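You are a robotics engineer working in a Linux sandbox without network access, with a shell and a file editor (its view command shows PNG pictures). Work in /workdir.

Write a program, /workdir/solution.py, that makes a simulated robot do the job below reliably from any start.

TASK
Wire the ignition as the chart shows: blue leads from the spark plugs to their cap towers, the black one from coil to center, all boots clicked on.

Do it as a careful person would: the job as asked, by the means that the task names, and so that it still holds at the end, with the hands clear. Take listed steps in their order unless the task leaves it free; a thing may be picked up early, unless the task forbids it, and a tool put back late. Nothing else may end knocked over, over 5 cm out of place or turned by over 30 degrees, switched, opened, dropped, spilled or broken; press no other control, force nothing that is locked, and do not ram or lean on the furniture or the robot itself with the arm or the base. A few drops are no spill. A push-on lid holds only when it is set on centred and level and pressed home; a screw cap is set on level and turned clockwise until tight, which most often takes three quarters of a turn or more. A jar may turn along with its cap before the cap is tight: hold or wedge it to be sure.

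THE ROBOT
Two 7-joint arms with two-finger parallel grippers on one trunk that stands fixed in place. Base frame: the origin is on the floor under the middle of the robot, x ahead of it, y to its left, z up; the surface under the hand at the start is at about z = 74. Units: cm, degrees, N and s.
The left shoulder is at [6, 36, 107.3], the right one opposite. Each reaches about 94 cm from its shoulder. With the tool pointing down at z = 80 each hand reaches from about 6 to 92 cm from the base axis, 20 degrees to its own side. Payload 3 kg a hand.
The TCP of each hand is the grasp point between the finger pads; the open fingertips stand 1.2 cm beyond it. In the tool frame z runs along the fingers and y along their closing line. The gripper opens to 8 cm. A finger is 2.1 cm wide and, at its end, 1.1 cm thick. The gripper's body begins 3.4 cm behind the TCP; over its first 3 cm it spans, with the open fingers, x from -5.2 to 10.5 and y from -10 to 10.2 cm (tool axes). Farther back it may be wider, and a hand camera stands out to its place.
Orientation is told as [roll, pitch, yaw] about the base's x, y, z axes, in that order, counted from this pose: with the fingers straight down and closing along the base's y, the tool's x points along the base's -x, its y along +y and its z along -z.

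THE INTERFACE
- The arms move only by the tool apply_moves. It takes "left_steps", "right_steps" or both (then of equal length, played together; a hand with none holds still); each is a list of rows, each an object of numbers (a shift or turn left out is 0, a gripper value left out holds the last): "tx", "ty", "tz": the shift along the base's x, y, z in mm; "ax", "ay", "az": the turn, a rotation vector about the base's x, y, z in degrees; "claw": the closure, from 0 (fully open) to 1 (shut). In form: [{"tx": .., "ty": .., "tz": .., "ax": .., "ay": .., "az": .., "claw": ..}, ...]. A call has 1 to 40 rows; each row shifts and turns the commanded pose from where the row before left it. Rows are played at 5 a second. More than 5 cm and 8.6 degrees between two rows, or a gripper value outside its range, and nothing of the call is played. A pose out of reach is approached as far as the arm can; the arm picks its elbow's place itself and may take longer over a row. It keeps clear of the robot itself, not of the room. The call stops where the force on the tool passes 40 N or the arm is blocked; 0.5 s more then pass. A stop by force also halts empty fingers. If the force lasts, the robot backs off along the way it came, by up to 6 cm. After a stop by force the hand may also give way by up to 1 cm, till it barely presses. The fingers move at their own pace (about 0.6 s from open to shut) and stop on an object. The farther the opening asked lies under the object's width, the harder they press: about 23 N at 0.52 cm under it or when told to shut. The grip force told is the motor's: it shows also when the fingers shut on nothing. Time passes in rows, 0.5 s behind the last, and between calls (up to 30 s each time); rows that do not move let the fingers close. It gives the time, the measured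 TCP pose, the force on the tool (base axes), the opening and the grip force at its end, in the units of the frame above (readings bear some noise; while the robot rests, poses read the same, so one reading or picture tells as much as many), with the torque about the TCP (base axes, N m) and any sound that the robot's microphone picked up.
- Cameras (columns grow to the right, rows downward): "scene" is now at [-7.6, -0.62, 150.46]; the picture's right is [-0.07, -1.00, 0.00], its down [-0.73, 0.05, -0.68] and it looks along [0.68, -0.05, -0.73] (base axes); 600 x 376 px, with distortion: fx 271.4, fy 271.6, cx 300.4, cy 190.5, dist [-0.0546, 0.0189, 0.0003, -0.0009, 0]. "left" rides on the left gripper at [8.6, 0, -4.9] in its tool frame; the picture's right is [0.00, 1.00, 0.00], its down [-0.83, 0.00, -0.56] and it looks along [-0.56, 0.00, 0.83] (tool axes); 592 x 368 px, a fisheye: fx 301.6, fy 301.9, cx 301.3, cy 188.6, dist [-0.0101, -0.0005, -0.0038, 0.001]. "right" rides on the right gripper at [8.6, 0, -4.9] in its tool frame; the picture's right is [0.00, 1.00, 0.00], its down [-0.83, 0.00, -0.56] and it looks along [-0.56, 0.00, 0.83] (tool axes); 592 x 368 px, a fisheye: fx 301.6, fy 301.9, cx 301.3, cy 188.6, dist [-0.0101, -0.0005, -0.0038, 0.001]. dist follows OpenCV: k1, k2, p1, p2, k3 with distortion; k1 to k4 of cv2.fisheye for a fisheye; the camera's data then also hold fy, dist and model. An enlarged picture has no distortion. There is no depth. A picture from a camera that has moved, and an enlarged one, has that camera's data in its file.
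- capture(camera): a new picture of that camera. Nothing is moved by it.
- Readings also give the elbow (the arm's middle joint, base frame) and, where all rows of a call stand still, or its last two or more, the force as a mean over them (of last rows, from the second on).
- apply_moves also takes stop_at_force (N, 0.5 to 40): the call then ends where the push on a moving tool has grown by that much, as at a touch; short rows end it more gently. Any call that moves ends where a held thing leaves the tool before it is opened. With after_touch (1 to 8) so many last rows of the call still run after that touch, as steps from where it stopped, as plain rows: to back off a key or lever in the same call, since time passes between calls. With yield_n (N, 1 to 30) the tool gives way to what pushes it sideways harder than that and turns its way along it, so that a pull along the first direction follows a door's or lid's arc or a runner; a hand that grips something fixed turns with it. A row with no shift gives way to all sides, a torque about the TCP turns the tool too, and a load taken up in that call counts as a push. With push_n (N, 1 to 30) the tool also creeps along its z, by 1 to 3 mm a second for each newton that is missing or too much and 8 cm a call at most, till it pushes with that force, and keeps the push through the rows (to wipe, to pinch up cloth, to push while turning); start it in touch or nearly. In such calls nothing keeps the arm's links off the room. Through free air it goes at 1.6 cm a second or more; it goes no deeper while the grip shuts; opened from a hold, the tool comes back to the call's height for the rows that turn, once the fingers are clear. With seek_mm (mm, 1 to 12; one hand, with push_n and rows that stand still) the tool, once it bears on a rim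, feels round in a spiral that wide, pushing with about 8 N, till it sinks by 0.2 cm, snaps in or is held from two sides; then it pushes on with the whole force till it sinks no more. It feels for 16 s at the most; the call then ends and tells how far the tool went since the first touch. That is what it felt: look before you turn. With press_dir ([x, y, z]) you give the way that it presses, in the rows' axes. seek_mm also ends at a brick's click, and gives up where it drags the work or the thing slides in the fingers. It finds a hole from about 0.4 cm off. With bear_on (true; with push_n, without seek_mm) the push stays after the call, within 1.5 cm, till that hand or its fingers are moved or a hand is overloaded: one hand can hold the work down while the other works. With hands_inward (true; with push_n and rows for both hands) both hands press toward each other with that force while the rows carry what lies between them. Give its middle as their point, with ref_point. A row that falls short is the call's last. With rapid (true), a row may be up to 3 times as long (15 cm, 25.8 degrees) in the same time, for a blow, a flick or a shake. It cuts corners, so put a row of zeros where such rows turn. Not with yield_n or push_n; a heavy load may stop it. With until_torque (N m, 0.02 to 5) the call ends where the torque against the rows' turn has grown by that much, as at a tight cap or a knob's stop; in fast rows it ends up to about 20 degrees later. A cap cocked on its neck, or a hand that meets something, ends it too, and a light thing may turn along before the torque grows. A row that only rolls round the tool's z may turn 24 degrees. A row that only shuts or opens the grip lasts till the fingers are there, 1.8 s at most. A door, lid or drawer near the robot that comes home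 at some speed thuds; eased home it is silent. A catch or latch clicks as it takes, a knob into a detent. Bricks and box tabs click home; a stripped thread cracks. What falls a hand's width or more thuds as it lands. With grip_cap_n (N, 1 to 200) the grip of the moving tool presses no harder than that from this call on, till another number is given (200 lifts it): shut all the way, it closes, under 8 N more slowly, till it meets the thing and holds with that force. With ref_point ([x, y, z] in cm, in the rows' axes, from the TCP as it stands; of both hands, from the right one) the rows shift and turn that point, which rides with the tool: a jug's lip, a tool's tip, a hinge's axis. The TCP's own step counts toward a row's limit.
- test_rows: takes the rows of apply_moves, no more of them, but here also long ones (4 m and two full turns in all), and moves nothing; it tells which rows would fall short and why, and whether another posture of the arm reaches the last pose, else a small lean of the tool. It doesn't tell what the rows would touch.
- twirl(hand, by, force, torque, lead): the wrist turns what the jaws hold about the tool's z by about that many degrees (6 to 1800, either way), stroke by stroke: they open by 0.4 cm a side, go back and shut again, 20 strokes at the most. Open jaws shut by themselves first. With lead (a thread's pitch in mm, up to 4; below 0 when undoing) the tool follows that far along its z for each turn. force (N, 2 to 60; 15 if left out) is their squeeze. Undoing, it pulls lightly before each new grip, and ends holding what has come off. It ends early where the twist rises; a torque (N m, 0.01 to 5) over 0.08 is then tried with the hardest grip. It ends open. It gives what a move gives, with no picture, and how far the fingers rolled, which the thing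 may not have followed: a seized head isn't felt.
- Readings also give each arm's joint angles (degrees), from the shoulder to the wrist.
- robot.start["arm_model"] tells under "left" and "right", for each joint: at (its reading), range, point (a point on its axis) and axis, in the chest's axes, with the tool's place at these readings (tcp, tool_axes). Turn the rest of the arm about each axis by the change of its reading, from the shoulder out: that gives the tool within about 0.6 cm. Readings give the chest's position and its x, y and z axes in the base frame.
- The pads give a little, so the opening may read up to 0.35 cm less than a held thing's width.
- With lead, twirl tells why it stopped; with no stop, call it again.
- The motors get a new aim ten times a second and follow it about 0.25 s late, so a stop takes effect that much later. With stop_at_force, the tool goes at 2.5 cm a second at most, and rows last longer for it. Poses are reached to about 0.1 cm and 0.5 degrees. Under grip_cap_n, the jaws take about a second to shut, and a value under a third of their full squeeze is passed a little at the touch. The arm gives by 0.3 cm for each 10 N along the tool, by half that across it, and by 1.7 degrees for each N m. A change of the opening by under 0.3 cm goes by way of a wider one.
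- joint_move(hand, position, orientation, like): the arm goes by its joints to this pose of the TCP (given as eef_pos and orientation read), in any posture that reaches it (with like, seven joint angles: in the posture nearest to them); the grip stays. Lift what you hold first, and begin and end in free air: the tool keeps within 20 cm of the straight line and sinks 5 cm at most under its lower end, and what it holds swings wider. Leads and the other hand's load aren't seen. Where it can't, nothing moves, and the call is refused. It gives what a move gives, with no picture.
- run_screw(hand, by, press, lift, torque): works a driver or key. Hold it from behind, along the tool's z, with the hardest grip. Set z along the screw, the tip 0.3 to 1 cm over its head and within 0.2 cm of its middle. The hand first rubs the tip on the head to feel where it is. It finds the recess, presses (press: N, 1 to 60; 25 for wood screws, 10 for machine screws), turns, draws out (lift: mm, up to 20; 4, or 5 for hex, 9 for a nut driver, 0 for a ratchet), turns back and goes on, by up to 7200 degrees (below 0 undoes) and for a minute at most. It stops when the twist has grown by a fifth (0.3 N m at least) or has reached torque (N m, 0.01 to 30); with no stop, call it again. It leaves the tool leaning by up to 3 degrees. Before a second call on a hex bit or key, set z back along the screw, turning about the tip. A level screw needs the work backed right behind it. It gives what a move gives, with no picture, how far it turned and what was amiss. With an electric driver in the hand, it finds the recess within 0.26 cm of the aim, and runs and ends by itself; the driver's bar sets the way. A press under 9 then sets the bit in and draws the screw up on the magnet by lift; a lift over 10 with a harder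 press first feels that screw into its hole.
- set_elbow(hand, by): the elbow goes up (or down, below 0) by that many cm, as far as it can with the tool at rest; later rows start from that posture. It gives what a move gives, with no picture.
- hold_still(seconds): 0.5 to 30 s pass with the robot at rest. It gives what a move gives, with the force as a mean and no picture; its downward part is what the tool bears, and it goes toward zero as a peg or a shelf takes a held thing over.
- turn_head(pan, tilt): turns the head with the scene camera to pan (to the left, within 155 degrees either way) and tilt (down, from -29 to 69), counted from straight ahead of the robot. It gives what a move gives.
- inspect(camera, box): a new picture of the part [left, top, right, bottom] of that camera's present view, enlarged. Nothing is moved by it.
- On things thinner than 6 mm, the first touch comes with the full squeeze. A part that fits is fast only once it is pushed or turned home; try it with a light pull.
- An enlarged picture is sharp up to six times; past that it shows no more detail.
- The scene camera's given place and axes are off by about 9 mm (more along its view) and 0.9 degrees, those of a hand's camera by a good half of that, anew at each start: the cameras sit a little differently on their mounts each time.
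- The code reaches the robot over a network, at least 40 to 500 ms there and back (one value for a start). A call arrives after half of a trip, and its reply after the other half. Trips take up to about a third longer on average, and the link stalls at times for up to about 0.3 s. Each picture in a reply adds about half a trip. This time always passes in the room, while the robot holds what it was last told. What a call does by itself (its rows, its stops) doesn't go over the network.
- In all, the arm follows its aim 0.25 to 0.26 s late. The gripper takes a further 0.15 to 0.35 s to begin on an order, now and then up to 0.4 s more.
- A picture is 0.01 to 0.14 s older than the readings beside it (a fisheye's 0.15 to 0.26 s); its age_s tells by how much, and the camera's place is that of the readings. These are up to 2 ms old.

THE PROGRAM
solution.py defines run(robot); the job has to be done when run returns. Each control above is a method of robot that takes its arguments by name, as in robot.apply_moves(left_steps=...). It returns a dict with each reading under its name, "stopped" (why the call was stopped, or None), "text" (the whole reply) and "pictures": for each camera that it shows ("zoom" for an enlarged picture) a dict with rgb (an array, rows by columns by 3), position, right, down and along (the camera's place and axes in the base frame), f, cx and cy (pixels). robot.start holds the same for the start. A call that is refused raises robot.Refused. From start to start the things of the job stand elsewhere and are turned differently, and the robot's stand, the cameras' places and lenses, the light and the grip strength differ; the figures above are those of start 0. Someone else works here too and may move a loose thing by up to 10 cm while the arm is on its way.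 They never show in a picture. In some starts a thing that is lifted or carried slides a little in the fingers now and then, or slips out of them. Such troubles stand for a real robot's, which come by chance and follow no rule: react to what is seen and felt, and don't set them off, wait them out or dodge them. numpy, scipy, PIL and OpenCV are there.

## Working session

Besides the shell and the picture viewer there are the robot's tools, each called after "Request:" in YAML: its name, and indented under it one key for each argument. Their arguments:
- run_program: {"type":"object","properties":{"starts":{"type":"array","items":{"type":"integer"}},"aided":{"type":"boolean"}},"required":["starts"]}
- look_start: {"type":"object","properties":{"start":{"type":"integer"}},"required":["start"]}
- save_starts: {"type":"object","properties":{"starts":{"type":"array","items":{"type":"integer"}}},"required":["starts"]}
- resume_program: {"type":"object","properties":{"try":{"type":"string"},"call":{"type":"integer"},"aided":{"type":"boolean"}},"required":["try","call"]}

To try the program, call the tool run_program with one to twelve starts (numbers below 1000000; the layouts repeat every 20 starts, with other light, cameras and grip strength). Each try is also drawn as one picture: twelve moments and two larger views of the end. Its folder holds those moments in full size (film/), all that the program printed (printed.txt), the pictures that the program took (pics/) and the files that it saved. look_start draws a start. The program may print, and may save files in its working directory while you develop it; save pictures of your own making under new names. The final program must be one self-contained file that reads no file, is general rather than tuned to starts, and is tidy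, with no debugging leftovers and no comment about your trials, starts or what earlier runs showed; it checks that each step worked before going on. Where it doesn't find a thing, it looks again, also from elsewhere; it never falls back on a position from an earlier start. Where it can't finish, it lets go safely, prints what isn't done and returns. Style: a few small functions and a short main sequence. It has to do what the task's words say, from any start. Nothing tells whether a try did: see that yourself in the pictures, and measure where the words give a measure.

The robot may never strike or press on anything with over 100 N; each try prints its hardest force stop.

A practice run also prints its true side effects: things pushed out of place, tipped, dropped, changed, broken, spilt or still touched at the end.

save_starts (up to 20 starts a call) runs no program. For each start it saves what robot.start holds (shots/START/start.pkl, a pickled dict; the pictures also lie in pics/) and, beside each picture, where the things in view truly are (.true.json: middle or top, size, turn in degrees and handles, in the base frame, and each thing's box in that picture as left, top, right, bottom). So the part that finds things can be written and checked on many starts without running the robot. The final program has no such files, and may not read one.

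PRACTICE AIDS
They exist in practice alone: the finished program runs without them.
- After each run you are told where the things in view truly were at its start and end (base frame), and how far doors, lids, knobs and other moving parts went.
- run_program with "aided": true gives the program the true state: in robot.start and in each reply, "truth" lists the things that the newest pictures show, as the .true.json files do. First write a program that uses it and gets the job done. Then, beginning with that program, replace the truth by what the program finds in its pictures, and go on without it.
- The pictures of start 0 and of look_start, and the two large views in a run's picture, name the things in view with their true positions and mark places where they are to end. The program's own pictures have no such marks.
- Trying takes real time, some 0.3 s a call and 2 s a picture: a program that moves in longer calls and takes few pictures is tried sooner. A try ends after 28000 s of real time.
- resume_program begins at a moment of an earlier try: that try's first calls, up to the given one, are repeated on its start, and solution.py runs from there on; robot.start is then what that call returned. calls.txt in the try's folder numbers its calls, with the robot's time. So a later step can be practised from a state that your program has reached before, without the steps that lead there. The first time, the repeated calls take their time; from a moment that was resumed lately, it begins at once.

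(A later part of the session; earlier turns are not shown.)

View /workdir/m.jpg

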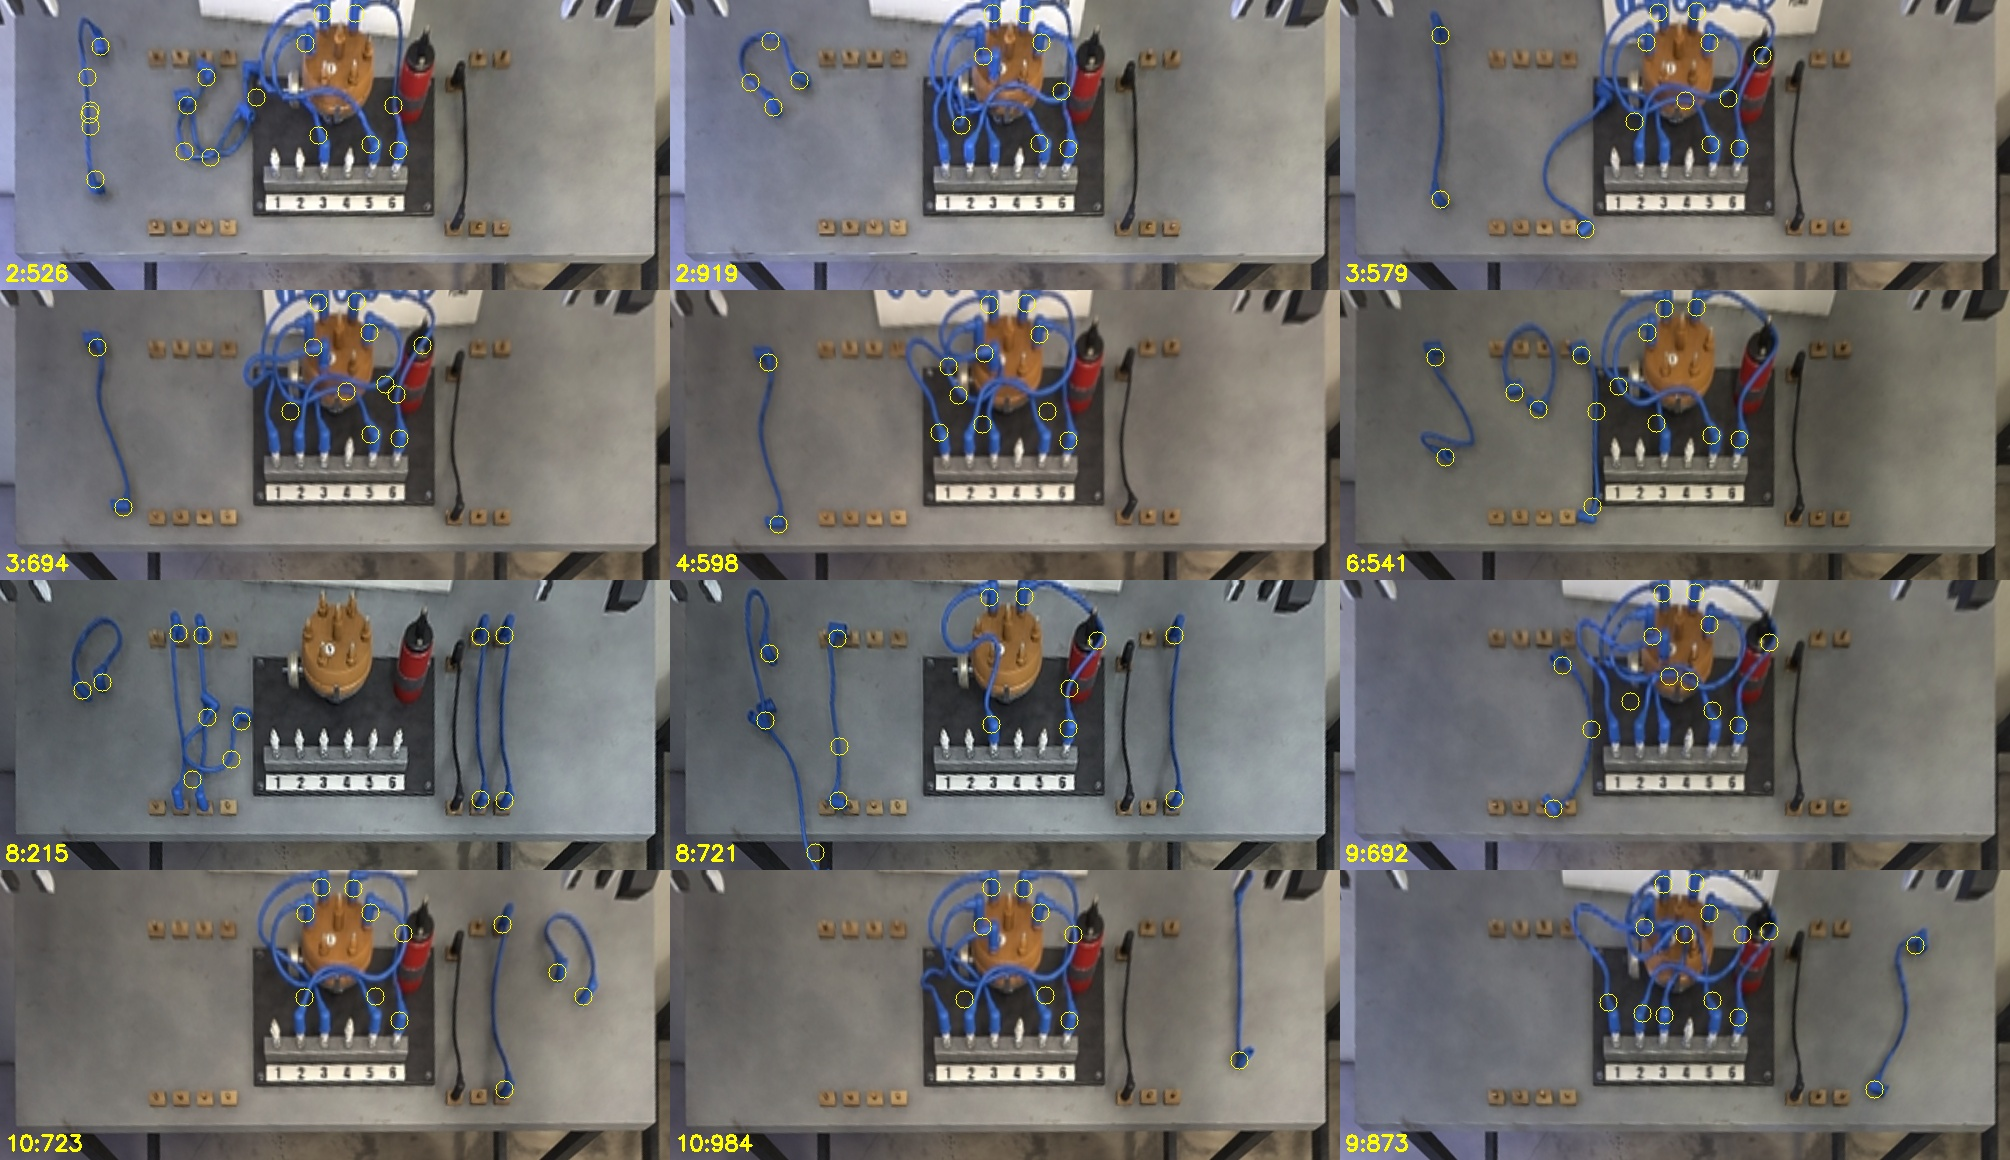

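```bash
cd /workdir && cat -n main.py | sed -n 1,340p
```

```text
     1	"""Wires the ignition as its chart shows.
     2	
     3	One hand lifts a lead by a boot, the other catches the boot that hangs below, and each clicks its boot on.
     4	Lengths are in cm, angles in degrees. A boot's frame lies in its elbow: the cable leaves along x, the mouth faces -z.
     5	"""
     6	from collections import namedtuple
     7	from contextlib import suppress
     8	from itertools import islice
     9	
    10	import cv2
    11	import numpy as np
    12	from scipy.ndimage import map_coordinates
    13	from scipy.optimize import least_squares, linear_sum_assignment, minimize
    14	from scipy.spatial.transform import Rotation as Rot
    15	
    16	X, Y, Z = np.eye(3)
    17	TABLE = 74
    18	WORK_AREA = np.array([62, 0, TABLE])
    19	SIDE = {'left': 1, 'right': -1}
    20	HAND = {1: 'left', -1: 'right'}
    21	LENGTH = {'blue': 35, 'black': 30}
    22	OPEN, WIDE, AJAR, SHUT = 0, .3, .66, 1
    23	MID_YAW = -55
    24	GOOD_FIT = .33
    25	
    26	End = namedtuple('End', 'hand seat')
    27	Lead = namedtuple('Lead', 'name colour first second waiting')
    28	
    29	
    30	class Trouble(Exception):
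    31	    """A step that did not work."""
    32	
    33	
    34	# Geometry
    35	
    36	def turn(yaw=0, pitch=0, roll=0):
    37	    return Rot.from_euler('xyz', [roll, pitch, yaw], degrees=True)
    38	
    39	
    40	def bearing(vector):
    41	    return np.degrees(np.arctan2(vector[1], vector[0]))
    42	
    43	
    44	class Pose:
    45	    def __init__(self, at=0 * X, turned=turn()):
    46	        self.at, self.turned = np.array(at, float), turned
    47	
    48	    def __mul__(self, other):
    49	        if isinstance(other, Pose):
    50	            return Pose(self * other.at, self.turned * other.turned)
    51	        return self.at + self.turned.apply(other)
    52	
    53	    def __add__(self, shift):
    54	        return Pose(self.at + shift, self.turned)
    55	
    56	    def inv(self):
    57	        return Pose(-self.turned.inv().apply(self.at), self.turned.inv())
    58	
    59	    def yaw(self):
    60	        return bearing(self.turned.apply(X))
    61	
    62	    def raised(self, height):
    63	        return self + max(height - self.at[2], 0) * Z
    64	
    65	    def gap(self, other):
    66	        return np.linalg.norm(self.at - other.at), np.degrees((self.turned.inv() * other.turned).magnitude())
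    67	
    68	
    69	def wrist(hand, turned):
    70	    """A turn as a yaw, counted round the way that this hand's wrist goes, and a lean."""
    71	    lowest = MID_YAW * SIDE[hand] - 180
    72	    yaw = (2 * bearing(turned.as_quat()[[3, 2]]) - lowest) % 360 + lowest
    73	    return np.r_[yaw, (turn(-yaw) * turned).as_rotvec(degrees=True)]
    74	
    75	
    76	def within_reach(hand, pose):
    77	    """The pose, drawn towards the shoulder as far as a hand that points down needs it."""
    78	    out = (pose.at - [6, 36 * SIDE[hand], 0]) * [1, 1, 0]
    79	    radius = 7 + np.sqrt(72 ** 2 - (pose.at[2] - 86) ** 2)
    80	    return pose + out * min(radius / np.linalg.norm(out) - 1, 0)
    81	
    82	
    83	def rows(hand, start, end, count):
    84	    angles = np.linspace(wrist(hand, start.turned), wrist(hand, end.turned), count + 1)
    85	    turns = [turn(a[0]) * Rot.from_rotvec(a[1:], degrees=True) for a in angles]
    86	    steps = [np.r_[10 * (end.at - start.at) / count, (b * a.inv()).as_rotvec(degrees=True)] for a, b in zip(turns, turns[1:])]
    87	    return [dict(zip(('tx', 'ty', 'tz', 'ax', 'ay', 'az'), step.tolist())) for step in steps]
    88	
    89	
    90	# The shapes of the parts, as convex pieces with a shade. The board's frame lies amid the tips of the cap's towers.
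    91	
    92	def lathe(*profile):
    93	    """Points on a body of revolution, from (height, radius) pairs."""
    94	    a = np.linspace(0, 2 * np.pi, 32, endpoint=False)
    95	    return np.vstack([np.c_[r * np.cos(a), r * np.sin(a), h + 0 * a] for h, r in profile])
    96	
    97	
    98	def placed(parts):
    99	    return [(cloud + offset, shade) for shape, offset in parts for cloud, shade in shape]
   100	
   101	
   102	BOOT = [(lathe((-2.6, .98), (-2.24, .98)), 220),
   103	        (lathe((-2.24, .89), (.27, .89), (.5, .82), (.7, .63), (.83, .35), (.87, .08)), 220),
   104	        (lathe((0, .7), (.8, .7), (2.3, .5), (2.4, .38))[:, ::-1], 220)]
   105	STUD = [(lathe((-2, .5), (-.85, .5), (-.73, .42)), 20), (lathe((-.73, .3), (-.27, .315), (0, .22)), 220)]
   106	PLUG = [(lathe((-2.15, .75), (-1.9, .75)), 220)] + STUD
   107	TOWER = [(lathe((-2.9, .89), (-2.1, .89), (-2, .82)), 220)] + STUD
   108	RING = [turn(150 - 60 * i).apply(5 * X) for i in range(6)]
   109	ROW = [np.array([-14, 11.5 - 4.6 * i, -5.1]) for i in range(6)]
   110	CENTRE, COIL, MID_ROW = 1.9 * Z, np.array([1, -14.5, .7]), np.mean(ROW, 0)
   111	TIPS = [(TOWER, p) for p in RING + [CENTRE]] + [(PLUG, p) for p in ROW] + [(TOWER, COIL)]
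   112	PARTS = [([(lathe((-6.5, 6.5), (-4, 6.5)), 20)] + placed(TIPS[:7]), 0 * X),
   113	         (placed((PLUG, p - MID_ROW) for p in ROW), MID_ROW),
   114	         ([(lathe((-12.6, 2.5), (-4.4, 2.5)), 20)] + TOWER, COIL)]
   115	BOARD = placed(PARTS)
   116	SEATED = .85 * Z
   117	GRASP = Pose(-.5 * Z, turn(0, -7))
   118	
   119	
   120	# Seeing
   121	
   122	def edges(image):
   123	    """Edge directions, doubled so that it does not matter which side is the brighter."""
   124	    down, right = np.gradient(cv2.GaussianBlur(np.log(np.float32(image) + 25), (0, 0), 1), axis=(0, 1))
   125	    slope = np.atleast_3d(right + 1j * down)
   126	    size = np.linalg.norm(slope, axis=2)
   127	    field = (slope ** 2).sum(2) / (size + 1e-4) / (size + .05)
   128	    return np.float32(np.dstack([field.real, field.imag]))
   129	
   130	
   131	def axes_of(picture):
   132	    return np.array([picture[k] for k in ('right', 'down', 'along')])
   133	
   134	
   135	class View:
   136	    """An enlarged picture. The mount is the camera's error in place and turn, in the camera's own frame."""
   137	
   138	    def __init__(self, picture, camera, frame, mount):
   139	        self.picture, self.camera, self.frame, self.rgb = picture, camera, frame, picture['rgb']
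   140	        self.f, self.centre = picture['f'], np.array([picture['cx'], picture['cy']])
   141	        self.edges = edges(self.rgb)
   142	        self.correct(mount)
   143	
   144	    def correct(self, mount):
   145	        self.axes = Rot.from_rotvec(mount[3:] @ self.frame, degrees=True).apply(axes_of(self.picture))
   146	        self.eye = self.picture['position'] + mount[:3] @ self.frame
   147	
   148	    def project(self, points):
   149	        seen = (points - self.eye) @ self.axes.T
   150	        return seen[..., :2] / np.maximum(seen[..., 2:], .1) * self.f + self.centre
   151	
   152	    def ray(self, pixel):
   153	        ray = np.r_[(pixel - self.centre) / self.f, 1] @ self.axes
   154	        return ray / np.linalg.norm(ray)
   155	
   156	    def scale(self, point):
   157	        return self.f / np.linalg.norm(point - self.eye)
   158	
   159	    def shows(self, point):
   160	        return (abs(self.project(point) / self.rgb.shape[1::-1] - .5) < .45).all()
   161	
   162	    def mask(self, colour, blur=.1):
   163	        r, g, b = np.float32(cv2.GaussianBlur(self.rgb, (0, 0), .8)).transpose(2, 0, 1) + 3
   164	        chosen = {'blue': (b > 1.5 * r) & (b > 1.2 * g),
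   165	                  'orange': (r > 1.9 * b) & (r < 2 * g) & (r > 1.3 * g),
   166	                  'black': np.maximum(r, b) < .55 * np.median(g)}[colour]
   167	        return cv2.GaussianBlur(np.float32(chosen), (0, 0), blur, borderType=cv2.BORDER_CONSTANT)
   168	
   169	    def share(self, colour, point):
   170	        """How much of the picture round that point has the colour."""
   171	        return cv2.getRectSubPix(self.mask(colour, .4 * self.scale(point)), (1, 1), self.project(point)).item()
   172	
   173	    def blobs(self, colour, size, height):
   174	        """Places at that height where the colour is thick for its size, the nearest to the robot first."""
   175	        thick = np.uint8(self.mask(colour, size * self.scale(WORK_AREA)) > .72)
   176	        rays = [self.ray(pixel) for pixel in cv2.connectedComponentsWithStats(thick)[3][1:]]
   177	        return sorted((self.eye + ray * (height - self.eye[2]) / ray[2] for ray in rays if ray[2] < 0), key=lambda p: p[0])
   178	
   179	    def cables(self, colour, middle):
   180	        """Poses on the table round that point, turned either way along a cable that lies straight and on its own."""
   181	        grid = middle + np.mgrid[-20:20:.25, -24:24:.25, 1:2].reshape(3, -1).T
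   182	        points = grid[map_coordinates(self.mask(colour), self.project(grid).T[::-1], order=0) > .5]
   183	        for point in points[::8]:
   184	            near = points[np.linalg.norm(points - point, axis=1) < 4]
   185	            (across, along), axes = np.linalg.eigh(np.cov(near[:, :2].T, bias=True))
   186	            if across < .2 and along > 4:
   187	                yield from (Pose(near.mean(0) + .4 * Z, turn(bearing(way * axes[:, 1]))) for way in (1, -1))
   188	
   189	    def match(self, shape, pose, reach):
   190	        """Slides the shape's outline over the picture: the best score, and the pose so shifted."""
   191	        pieces = [self.project(pose * cloud) for cloud, _ in shape]
   192	        corner = np.floor(np.vstack(pieces).min(0)) - 5
   193	        size = np.int32(np.vstack(pieces).max(0) - corner + 6)
   194	        if size.max() > 900:
   195	            return 0, pose
   196	        drawn = np.zeros(4 * size[::-1], np.uint8)
   197	        for pixels, (_, shade) in zip(pieces, shape):
   198	            cv2.fillConvexPoly(drawn, cv2.convexHull(np.int32((pixels - corner) * 4 + 2)), shade)
   199	        pattern, pad = edges(cv2.resize(drawn, size, interpolation=cv2.INTER_AREA)), int(reach * self.scale(pose.at)) + 2
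   200	        window = cv2.warpAffine(self.edges, np.c_[np.eye(2), pad - corner], size + 2 * pad)
   201	        scores = cv2.matchTemplate(window, pattern, cv2.TM_CCORR) / np.linalg.norm(pattern, axis=2).sum()
   202	        _, best, _, (u, v) = cv2.minMaxLoc(scores[1:-1, 1:-1])
   203	        fine = [(a - c) / (2 * min(a - 2 * b + c, -1e-9)) for a, b, c in (scores[v + 1, u:u + 3], scores[v:v + 3, u + 1])]
   204	        pixel = self.project(pose.at) + [u, v] + np.clip(fine, -1, 1) + 1 - pad
   205	        return best, Pose(self.eye + self.ray(pixel) * np.linalg.norm(pose.at - self.eye), pose.turned)
   206	
   207	    def search(self, shape, guesses, reach):
   208	        return sorted((self.match(shape, guess, reach) for guess in guesses), key=lambda m: -m[0])
   209	
   210	    def refine(self, boot, stiffness):
   211	        """Varies a boot's distance and, against the stiffness, its turn till its outline fits best."""
   212	        def trial(x):
   213	            turned = boot.turned * Rot.from_rotvec(10 * x[1:], degrees=True)
   214	            return self.match(BOOT, Pose(boot.at + .04 * x[0] * (boot.at - self.eye), turned), .5)
   215	
   216	        return trial(minimize(lambda x: stiffness * x[1:] @ x[1:] - trial(x)[0], np.zeros(4), method='Nelder-Mead',
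   217	                              options=dict(initial_simplex=np.eye(5, 4) - .2, xatol=.05, maxfev=150)).x)
   218	
   219	    def boot(self, guesses, reach, colour=None, stiffness=.002):
   220	        """The pose of the boot that lies near one of the guesses, or None."""
   221	        likely = (b for _, b in self.search(BOOT, guesses, reach) if not colour or self.share(colour, b * -Z) > .5)
   222	        score, boot = max((self.refine(b, stiffness) for b in islice(likely, 3)), key=lambda m: m[0], default=(0, None))
   223	        return boot if score > GOOD_FIT else None
   224	
   225	
   226	def spot_board(view):
   227	    guesses = [Pose(cap + 4.2 * Z, turn(yaw)) for cap in view.blobs('orange', 2, TABLE + 9)[:3] for yaw in range(-30, 31, 2)]
   228	    return next((board for score, board in view.search(BOARD, guesses, 4) if score > .1), None)
   229	
   230	
   231	def adjust(views, board, mounts, parts, reach):
   232	    """Finds the parts in all views, then solves for the board's pose and the cameras' mounts together."""
   233	    seen = [(view, offset, *view.match(shape, board * Pose(offset), reach))
   234	            for view in views for shape, offset in parts if view.shows(board * offset)]
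   235	    seen = [(view, offset, view.project(found.at), score / view.scale(found.at)) for view, offset, score, found in seen]
   236	
   237	    def misfit(x):
   238	        mounts.update(zip(mounts, x[4:].reshape(-1, 6)))
   239	        for view in views:
   240	            view.correct(mounts[view.camera])
   241	        return np.concatenate([(view.project(x[:3] + turn(x[3]).apply(offset)) - pixel) * weight / (.04 * reach)
   242	                               for view, offset, pixel, weight in seen] + [x[4:] / 1.5])
   243	
   244	    x = least_squares(misfit, np.concatenate([board.at, [board.yaw()], *mounts.values()]), loss='cauchy').x
   245	    return Pose(x[:3], turn(x[3])), np.median(abs(misfit(x)))
   246	
   247	
   248	def read_chart(view, board):
   249	    """The plugs (0 is the left one) of the cap's towers, clockwise from tower 1, by matching the discs' digits."""
   250	    discs = []
   251	    for outline in cv2.findContours(np.uint8(view.mask('blue') > .5), cv2.RETR_EXTERNAL, cv2.CHAIN_APPROX_NONE)[0]:
   252	        centre, radius = cv2.minEnclosingCircle(outline)
   253	        if radius > 1.1 * view.scale(board * (20 * X)) and cv2.contourArea(cv2.convexHull(outline)) > 2.2 * radius ** 2:
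   254	            digit = cv2.resize(cv2.getRectSubPix(view.rgb[..., 0], (int(1.4 * radius),) * 2, centre), (28, 28))
   255	            ray = view.ray(np.array(centre))
   256	            discs.append((-ray[1:] / ray[0], digit))
   257	    if len(discs) != 12:
   258	        return None
   259	    discs.sort(key=lambda disc: disc[0][1])
   260	    middle = np.mean([place for place, _ in discs[:6]], 0)
   261	    ring, row = sorted(discs[:6], key=lambda d: bearing(d[0] - middle)), sorted(discs[6:], key=lambda d: d[0][0])
   262	    alike = np.array([[cv2.matchTemplate(a, b[3:-3, 4:-4], cv2.TM_CCOEFF_NORMED).max() for _, b in row] for _, a in ring])
   263	    towers, plugs = linear_sum_assignment(-alike)
   264	    return np.roll(plugs, -plugs.argmin()) if alike[towers, plugs].min() > .6 else None
   265	
   266	
   267	# The robot
   268	
   269	class Cell:
   270	    """The robot and what it knows: the board, the cameras' mounts, each hand's grip on a boot, a half fitted lead."""
   271	
   272	    def __init__(self, robot):
   273	        self.robot, self.now = robot, robot.start
   274	        self.mounts = {camera: np.zeros(6) for camera in ('scene', *SIDE)}
   275	        self.board, self.grips, self.half_fitted = None, {}, False
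   276	
   277	    def pose(self, hand):
   278	        return Pose(self.now[hand + '_eef_pos'], turn(*self.now[hand + '_orientation'][::-1]))
   279	
   280	    def boot(self, hand):
   281	        return self.pose(hand) * self.grips[hand].inv()
   282	
   283	    def roll(self, hand):
   284	        return self.grips[hand].turned.inv().as_euler('xyz', degrees=True)[0]
   285	
   286	    def flaw(self, hand):
   287	        """Over 1 where the grip is no good for pushing the boot on."""
   288	        shift, angle = self.grips[hand].gap(GRASP)
   289	        return max(shift / 1.4, angle / 25, abs(self.now[hand + '_grip_width'] - 1.8) / .35)
   290	
   291	    def heard(self, sound):
   292	        return any(line.startswith('heard') and sound in line for line in self.now['text'].splitlines())
   293	
   294	    def do(self, control, **arguments):
   295	        try:
   296	            self.now = getattr(self.robot, control)(**arguments)
   297	        except self.robot.Refused as refusal:
   298	            raise Trouble(refusal)
   299	        lost = [hand for hand in self.grips if self.now[hand + '_grip_width'] < .25]
   300	        for hand in lost:
   301	            del self.grips[hand]
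   302	        if self.half_fitted and self.heard('pop'):
   303	            self.half_fitted = False
   304	            raise Trouble('a boot came off its terminal')
   305	        if lost:
   306	            raise Trouble(f'the {lost[0]} hand lost its boot')
   307	
   308	    def play(self, steps, **options):
   309	        self.do('apply_moves', **{hand + '_steps': some for hand, some in steps.items()}, **options)
   310	
   311	    def move(self, paths, step=3, **options):
   312	        """Takes one hand or both through lists of poses."""
   313	        at, steps = {hand: self.pose(hand) for hand in paths}, {hand: [] for hand in paths}
   314	        for poses in zip(*paths.values()):
   315	            to = dict(zip(paths, poses))
   316	            count = 1 + int(max(max(at[h].gap(to[h])[0] / step, np.linalg.norm(wrist(h, at[h].turned) - wrist(h, to[h].turned)) / 8.2)
   317	                                for h in paths))
   318	            steps, at = {hand: steps[hand] + rows(hand, at[hand], to[hand], count) for hand in paths}, to
   319	        for i in range(0, max(map(len, steps.values())), 40):
   320	            self.play({hand: steps[hand][i:i + 40] for hand in paths}, **options)
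   321	            if self.now['stopped'] or 'out of reach' in self.now['text']:
   322	                break
   323	        if max(self.pose(hand).gap(at[hand])[0] for hand in paths) > (1 if self.now['stopped'] else 2.5):
   324	            raise Trouble(self.now['stopped'] or 'a hand fell short of its aim')
   325	
   326	    def carry(self, paths, step=2.5):
   327	        """Takes the held boots through lists of poses; each keeps the roll that it has in its hand."""
   328	        self.move({hand: [pose * Pose(turned=turn(roll=self.roll(hand))) * self.grips[hand] for pose in path]
   329	                   for hand, path in paths.items()}, step)
   330	
   331	    def lift(self):
   332	        self.move({hand: [self.pose(hand).raised(TABLE + 23)] for hand in self.grips}, 1.5)
   333	
   334	    def release(self, hand, claw):
   335	        self.grips.pop(hand, None)
   336	        self.play({hand: [{'claw': claw}]})
   337	
   338	    def park(self, hand):
   339	        """Opens the hand, draws it back along its fingers and takes it home, to a posture that suits the next move."""
   340	        now, home = self.pose(hand), Pose([52, 34 * SIDE[hand], 105])
```

```bash
cd /workdir && cat -n main.py | sed -n 340,700p
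```

```text
   340	        now, home = self.pose(hand), Pose([52, 34 * SIDE[hand], 105])
   341	        if now.gap(home)[0] > 1:
   342	            self.release(hand, min(AJAR, max(1 - self.now[hand + '_grip_width'] / 8, 0)))
   343	            upright = Pose(now * (15 * Z), turn(wrist(hand, now.turned)[0])).raised(100)
   344	            self.move({hand: [now * Pose(6 * Z), within_reach(hand, upright)] * int(now.at[2] < 110) + [home]}, 4)
   345	            self.do('joint_move', hand=hand, position=home.at.tolist(), orientation=[0, 0, 0], like=[2, -12, 0, 135, 0, 56, 2])
   346	
   347	    def park_empty(self):
   348	        for hand in sorted(set(SIDE) - set(self.grips), key=lambda hand: -SIDE[hand] * self.pose(hand).at[1]):
   349	            self.park(hand)
   350	
   351	    def look(self, camera, point, half):
   352	        """A view of what lies within half of the point."""
   353	        self.do('hold_still', seconds=.5)
   354	        whole = self.robot.capture(camera=camera)['pictures'][camera]
   355	        seen, size = axes_of(whole) @ (point - whole['position']), np.array(whole['rgb'].shape[1::-1])
   356	        distance = np.linalg.norm(seen)
   357	        depth = seen[2] if camera == 'scene' else distance * np.sinc(np.arccos(seen[2] / distance) / np.pi)
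   358	        pixel = np.clip(whole['f'] * seen[:2] / depth + [whole['cx'], whole['cy']], 0, size)
   359	        box = np.clip(pixel + whole['f'] * np.arctan(half / distance) * np.array([[-1], [1]]), 0, size)
   360	        zoom = self.robot.inspect(camera=camera, box=np.int32(box).ravel().tolist())['pictures']['zoom']
   361	        return View(zoom, camera, axes_of(whole), self.mounts[camera])
   362	
   363	    def views(self, point, half):
   364	        """Views of a place, as many as are asked for: from the head, then from each hand."""
   365	        yield self.look('scene', point, half)
   366	        for hand, side in SIDE.items():
   367	            self.move({hand: [Pose([50, 16 * side, 108], turn(0, bearing([point[0] - 41, 113 - point[2]]) - 58))]})
   368	            view = self.look(hand, point, half)
   369	            self.park(hand)
   370	            yield view
   371	
   372	    def find(self, name, point, half, reader):
   373	        for view in self.views(point, half):
   374	            found = reader(view)
   375	            if found is not None:
   376	                return found
   377	        raise Trouble(f'no {name} is to be seen')
   378	
   379	
   380	# The job
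   381	
   382	def survey(cell):
   383	    """Finds the board, then measures it and the cameras' mounts from close by. Returns the views taken."""
   384	    board = cell.find('ignition board', WORK_AREA, 32, spot_board)
   385	    middle = board * [-6.5, -2, -2]
   386	    views = [cell.look('scene', middle, 16)]
   387	    for hand, side in SIDE.items():
   388	        for place, yaw, pitch in (([-7.5, -1, 14], 0, 0), ([-9.5, -1, 8], 0, -25),
   389	                                  ([-5.5, -1 - 3 * side, 10], -60 * side, 0), ([-5.5, -1 + 3 * side, 10], 45 * side, 0)):
   390	            cell.release(hand, OPEN)
   391	            cell.move({hand: [board * Pose(place, turn(yaw, pitch))]})
   392	            views.append(cell.look(hand, middle, 16))
   393	            if len(views) == 2:
   394	                board = spot_board(views[-1]) or board
   395	        cell.park(hand)
   396	    for parts, reach in ((PARTS, 3), (PARTS, 1), (TIPS, .5), (TIPS, .25)):
   397	        board, misfit = adjust(views, board, cell.mounts, parts, reach)
   398	    if misfit > 2:
   399	        raise Trouble('the views of the board do not agree')
   400	    cell.board = board
   401	    return views
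   402	
   403	
   404	def plan(cell, views):
   405	    """The leads in the order of fitting: far towers first, each cable round the side of the cap that its tower is on."""
   406	    board, leads = cell.board, []
   407	    plugs = cell.find('wiring chart', board * (20 * X), 20, lambda view: read_chart(view, board))
   408	    marked = np.argmin([sum(view.share('orange', board * (.52 * tip - 3 * Z)) for view in views) for tip in RING])
   409	
   410	    def end(side, tip, yaw):
   411	        return End(HAND[side], board * Pose(tip + SEATED, turn(yaw)))
   412	
   413	    for tower, yaw in ((2, 105), (3, -80), (1, 105), (4, -105), (0, 105), (5, -105)):
   414	        plug, side = plugs[tower - marked], np.sign(yaw)
   415	        passage = 20 * Y if side > 0 else -9.5 * Y
   416	        leads.append(Lead(f'lead {plug + 1}', 'blue', end(side, ROW[plug], np.clip(bearing(passage - ROW[plug]), -28, 28)),
   417	                          end(-side, RING[tower], yaw), board * Pose(ROW[plug] + [19, -19 * side, 15.6], turn(135 * side))))
   418	    return leads + [Lead('coil lead', 'black', end(1, CENTRE, -110), end(-1, COIL, 180), board * Pose([0, -25, 10.5], turn(110)))]
   419	
   420	
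   421	def seize(cell, hand, boot, grip):
   422	    """Closes in on a boot, looks at it once more and shuts the hand on it. grip(boot) is the hand's pose for that."""
   423	    cell.move({hand: [grip(boot) * Pose(4 * Z)]})
   424	    boot = cell.look(hand, boot.at, 7).boot([boot], 2)
   425	    if boot is None:
   426	        raise Trouble('the boot is not where it was')
   427	    cell.move({hand: [grip(boot) * Pose(2.8 * Z)]})
   428	    cell.move({hand: [grip(boot)]}, 1, stop_at_force=10)
   429	    cell.grips[hand] = boot.inv() * cell.pose(hand)
   430	    cell.play({hand: [{'claw': SHUT}, {}]})
   431	
   432	
   433	def by_barrel(boot):
   434	    return boot * GRASP
   435	
   436	
   437	def by_sleeve(boot):
   438	    return Pose(boot * (2.2 * X), turn(boot.yaw())).raised(TABLE + 1.4)
   439	
   440	
   441	def fits_in(cell, hand, pose):
   442	    """Whether the hand can come down to that pose: upright, within its wrist's range, clear of the board and the chart."""
   443	    yaw, *lean = wrist(hand, pose.turned)
   444	    tops = np.vstack([cloud + 1.7 * Z for cloud, _ in BOARD] + [np.linspace([15, -30, 0], [15, 30, 0])])
   445	    x, y, z = (pose.inv() * (cell.board * tops)).T
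   446	    return np.linalg.norm(lean) < 25 and abs(yaw - MID_YAW * SIDE[hand]) < 150 and not ((abs(x + 2.6) < 8.2) & (abs(y) < 10.3) & (z > 3)).any()
   447	
   448	
   449	def beside_board(cell, point):
   450	    x, y, _ = cell.board.inv() * point
   451	    return -28 < x < 14 and abs(y) < 60 and (abs(y) > 20.5 or x < -21.5)
   452	
   453	
   454	def times_in(noted, point):
   455	    return sum(np.linalg.norm(point - other) < 2 for other in noted)
   456	
   457	
   458	def pick(cell, colour, noted):
   459	    """Takes a lead off the table by one boot: first one that has just come to lie there, last one that was tried before."""
   460	    def choose(view):
   461	        places = [p for p in view.blobs(colour, .55, TABLE + 2) if beside_board(cell, p)]
   462	        noted.extend(places * (not noted))
   463	        return min(places, key=lambda p: (times_in(noted, p), p[0] > cell.board.at[0] - 15, abs(p[1] - cell.board.at[1])), default=None)
   464	
   465	    place = cell.find(f'loose {colour} lead', cell.board * [-7, 0, -13], 65, choose)
   466	    noted.append(place)
   467	    hand = HAND[np.sign(place[1] - cell.board.at[1])]
   468	    cell.release(hand, AJAR)
   469	    cell.move({hand: [Pose(place + [0, 0, 24]), Pose(place + [0, 0, 13])]})
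   470	    guesses = [Pose(place + up * Z, turn(yaw, 0, roll)) for roll, up in ((0, 1), (90, -1), (-90, -1)) for yaw in range(0, 360, 15)]
   471	    boot = cell.look(hand, place, 7).boot(guesses, 3, colour)
   472	    if boot is None:
   473	        raise Trouble(f'what lies there is no {colour} boot')
   474	    grip = next((grip for grip in (by_barrel, by_sleeve) if fits_in(cell, hand, grip(boot))), None)
   475	    if grip is None:
   476	        raise Trouble('there is no room to take that boot')
   477	    cell.move({hand: [grip(boot).raised(TABLE + 15)]})
   478	    seize(cell, hand, boot, grip)
   479	
   480	
   481	def aside(cell, hand, ahead, height):
   482	    """A pose over the open table, beyond the parked leads."""
   483	    return Pose([ahead, cell.board.at[1] + 47 * SIDE[hand], TABLE + height])
   484	
   485	
   486	def pick_cable(cell, colour, noted):
   487	    """Takes a lead by its cable, near the place that was tried last. Returns the hand that holds it."""
   488	    options, last = [], noted[-1] if noted else WORK_AREA
   489	    for hand, side in SIDE.items():
   490	        middle = aside(cell, hand, 62, 0) * (-11 * side * Y)
   491	        cell.move({hand: [aside(cell, hand, 52, 31)]})
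   492	        options += [(hand, pose) for pose in cell.look(hand, middle, 26).cables(colour, middle)
   493	                    if beside_board(cell, pose.at) and fits_in(cell, hand, pose)]
   494	        cell.park(hand)
   495	    if not options:
   496	        raise Trouble(f'no {colour} cable lies in the open')
   497	    hand, pose = min(options, key=lambda o: (times_in(noted, o[1].at), np.linalg.norm(o[1].at - last)))
   498	    noted.append(pose.at)
   499	    cell.release(hand, WIDE)
   500	    cell.move({hand: [pose + 24 * Z, pose + 6 * Z]})
   501	    cell.move({hand: [pose]}, 1, stop_at_force=10)
   502	    cell.play({hand: [{'claw': SHUT}, {}]})
   503	    if not .2 < cell.now[hand + '_grip_width'] < 1.5:
   504	        raise Trouble('the hand missed the cable')
   505	    cell.move({hand: [pose + 10 * Z]}, 1, stop_at_force=5)
   506	    return hand
   507	
   508	
   509	def lay_out(cell, colour, noted):
   510	    """Lays a lead down on the open table, where its boots are easy to get at."""
   511	    if cell.grips:
   512	        hang(cell, colour)
   513	    hand, = cell.grips or [pick_cable(cell, colour, noted)]
   514	    cell.move({hand: [aside(cell, hand, 56, 37), aside(cell, hand, 76, 5)]}, 1, stop_at_force=10)
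   515	    cell.park(hand)
   516	
   517	
   518	def unplug(cell, lead):
   519	    """Takes hold of the fitted boot of a lead whose other end did not go on."""
   520	    hand, seat = lead.first
   521	    if cell.grips:
   522	        cell.lift()
   523	        cell.carry({lead.second.hand: [lead.waiting]})
   524	    cell.release(hand, AJAR)
   525	    cell.move({hand: [by_barrel(seat).raised(TABLE + 25)]})
   526	    seize(cell, hand, seat, by_barrel)
   527	    cell.half_fitted = False
   528	
   529	
   530	def spread(cell, aside, height):
   531	    """Holds the lead between both hands, its boots upright and facing each other."""
   532	    cell.carry({hand: [Pose([60, cell.board.at[1] + aside + 13 * side, height], turn(-90 * side))] for hand, side in SIDE.items()})
   533	
   534	
   535	def hang(cell, colour):
   536	    """Lifts the lead till it hangs from one hand, its free boot's top towards the other. Returns that boot's likely pose."""
   537	    if len(cell.grips) == 2:
   538	        cell.lift()
   539	        spread(cell, 0, TABLE + 51)
   540	        cell.release(max(SIDE, key=cell.flaw), OPEN)
   541	        cell.park_empty()
   542	    hand, = cell.grips
   543	    side, boot, top = SIDE[hand], cell.boot(hand), TABLE + LENGTH[colour]
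   544	    lift = [within_reach(hand, Pose(boot * (along * X) * [1, 1, 0] + height * Z, turn(boot.yaw())))
   545	            for along, height in ((0, boot.at[2] + 3), (5, TABLE + 20), (17, top + 3), (17, top + 11))
   546	            if boot.at[2] + 2 < height < top + 12]
   547	    yaw = cell.roll(hand) - 90 * side
   548	    held = within_reach(hand, Pose([58, cell.board.at[1] + 29 * side, top + 25], turn(yaw)) * Pose(-6 * X))
   549	    cell.carry({hand: lift + [held]})
   550	    return Pose(held * [11.7, 0, 7 - LENGTH[colour]], turn(90 * side, -94))
   551	
   552	
   553	def untwist(cell, hand, colour, expected):
   554	    """Turns the hanging lead till the top of its free boot faces the empty hand. Returns that boot's pose."""
   555	    holder, = cell.grips
   556	    guesses = [expected * Pose(nearer * Z, turn(roll=roll)) for nearer in (-5, 0, 4) for roll in range(-120, 121, 20)]
   557	    for _ in range(4):
   558	        boot = cell.look(hand, expected.at, 12).boot(guesses, 9, colour)
   559	        if boot is None:
   560	            raise Trouble('the free boot is not to be seen')
   561	        twist = (expected.turned.inv() * boot.turned).as_rotvec(degrees=True)[0]
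   562	        if abs(twist) < 15:
   563	            return boot
   564	        cell.move({holder: [within_reach(holder, Pose(expected.at, turn(-twist)) * Pose(-boot.at) * cell.pose(holder))]}, 1)
   565	    raise Trouble('the free boot hangs twisted')
   566	
   567	
   568	def catch(cell, colour):
   569	    """Hangs the lead, takes its free boot with the other hand and brings both boots upright."""
   570	    expected = hang(cell, colour)
   571	    side, = (SIDE[holder] for holder in cell.grips)
   572	    hand = HAND[-side]
   573	    cell.release(hand, WIDE)
   574	    cell.move({hand: [Pose([62, cell.board.at[1] - 7 * side, 108], turn(110 * side)), by_barrel(expected) * Pose(10 * Z)]})
   575	    boot = untwist(cell, hand, colour, expected)
   576	    seize(cell, hand, boot, by_barrel)
   577	    spread(cell, 10 * side, TABLE + 28.6)
   578	    for hand in sorted(SIDE, key=cell.flaw, reverse=True):
   579	        check_grip(cell, hand)
   580	
   581	
   582	def check_grip(cell, hand):
   583	    """Looks whether the boot has slid in the fingers, and allows for that."""
   584	    boot = cell.boot(hand)
   585	    seen = cell.look(hand, boot.at, 5).boot([boot], 2, stiffness=.04)
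   586	    if seen and max(np.divide(seen.gap(boot), (.3, 8))) > 1:
   587	        cell.grips[hand] = seen.inv() * cell.pose(hand)
   588	    if cell.flaw(hand) > 1:
   589	        raise Trouble(f'the {hand} hand needs a better grip')
   590	
   591	
   592	def click_on(cell, end):
   593	    """Pushes the held boot on till it clicks, feeling for the terminal if it bears on its rim."""
   594	    hand, seat = end
   595	    for _ in range(3):
   596	        cell.carry({hand: [seat + 4.75 * Z]})
   597	        check_grip(cell, hand)
   598	        cell.carry({hand: [seat + 2.25 * Z]}, 1.5)
   599	        cell.play({hand: [{'tz': -4}] * 9}, stop_at_force=20)
   600	        if not cell.heard('snap'):
   601	            cell.play({hand: [{}] * 5}, push_n=20, seek_mm=8, press_dir=[0, 0, -1])
   602	        if cell.heard('snap'):
   603	            return cell.release(hand, AJAR)
   604	        cell.move({hand: [cell.pose(hand) + 2 * Z]}, 1)
   605	    raise Trouble('the boot does not click on')
   606	
   607	
   608	def fit(cell, lead):
   609	    """Clicks on the first boot while the other hand waits beside the cap, then the second."""
   610	    (first, near), (second, far) = lead.first, lead.second
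   611	    cell.carry({first: [near.raised(TABLE + 25), near + 4.75 * Z], second: [lead.waiting + 3 * Z, lead.waiting]}, 3)
   612	    click_on(cell, lead.first)
   613	    cell.half_fitted = True
   614	    cell.park(first)
   615	    halfway = (wrist(second, lead.waiting.turned)[0] + wrist(second, far.turned)[0]) / 2
   616	    way = [Pose(far.at + [-3, 0, 14.75], turn(halfway)), far * Pose([3, 0, 10.75])]
   617	    cell.carry({second: [within_reach(second, pose) for pose in way] + [far + 4.75 * Z]})
   618	    click_on(cell, lead.second)
   619	    cell.half_fitted = False
   620	
   621	
   622	def wire(cell, lead):
   623	    """Fits one lead. After a slip or a miss it goes on from what the hands still hold; when stuck it lays the lead out."""
   624	    noted, stuck = [], 0
   625	    for _ in range(20):
   626	        held = len(cell.grips)
   627	        try:
   628	            cell.park_empty()
   629	            if cell.half_fitted:
   630	                unplug(cell, lead)
   631	            elif stuck == 3:
   632	                lay_out(cell, lead.colour, noted)
   633	            if not cell.grips:
   634	                pick(cell, lead.colour, noted)
   635	            catch(cell, lead.colour)
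   636	            return fit(cell, lead)
   637	        except Trouble as trouble:
   638	            print(f'{lead.name}: {trouble}')
   639	            stuck = stuck % 3 + 1 if len(cell.grips) == held else 0
   640	    if cell.grips and not cell.half_fitted:
   641	        lay_out(cell, lead.colour, noted)
   642	    raise Trouble(f'{lead.name} cannot be fitted')
   643	
   644	
   645	def unseen(cell, leads):
   646	    """The leads of which a boot is not to be seen on its terminal from any side."""
   647	    ends = [(lead, end) for lead in leads for end in (lead.first, lead.second)]
   648	    for view in cell.views(cell.board * [-6.5, -2, -2], 16):
   649	        ends = [(lead, end) for lead, end in ends if view.share(lead.colour, end.seat.at) < .5]
   650	        if not ends:
   651	            break
   652	    return sorted({lead.name for lead, _ in ends})
   653	
   654	
   655	def run(robot):
   656	    cell, undone = Cell(robot), ['all leads']
   657	    try:
   658	        cell.park_empty()
   659	        leads = plan(cell, survey(cell))
   660	        undone = [lead.name for lead in leads]
   661	        for lead in leads:
   662	            wire(cell, lead)
   663	            undone.remove(lead.name)
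   664	        cell.park_empty()
   665	        undone = unseen(cell, leads)
   666	    except Trouble as trouble:
   667	        print('Stopped:', trouble)
   668	        for hand in SIDE:
   669	            with suppress(Trouble):
   670	                cell.park(hand)
   671	    print('Not done: ' + ', '.join(undone) if undone else 'All seven leads are clicked on.')
```

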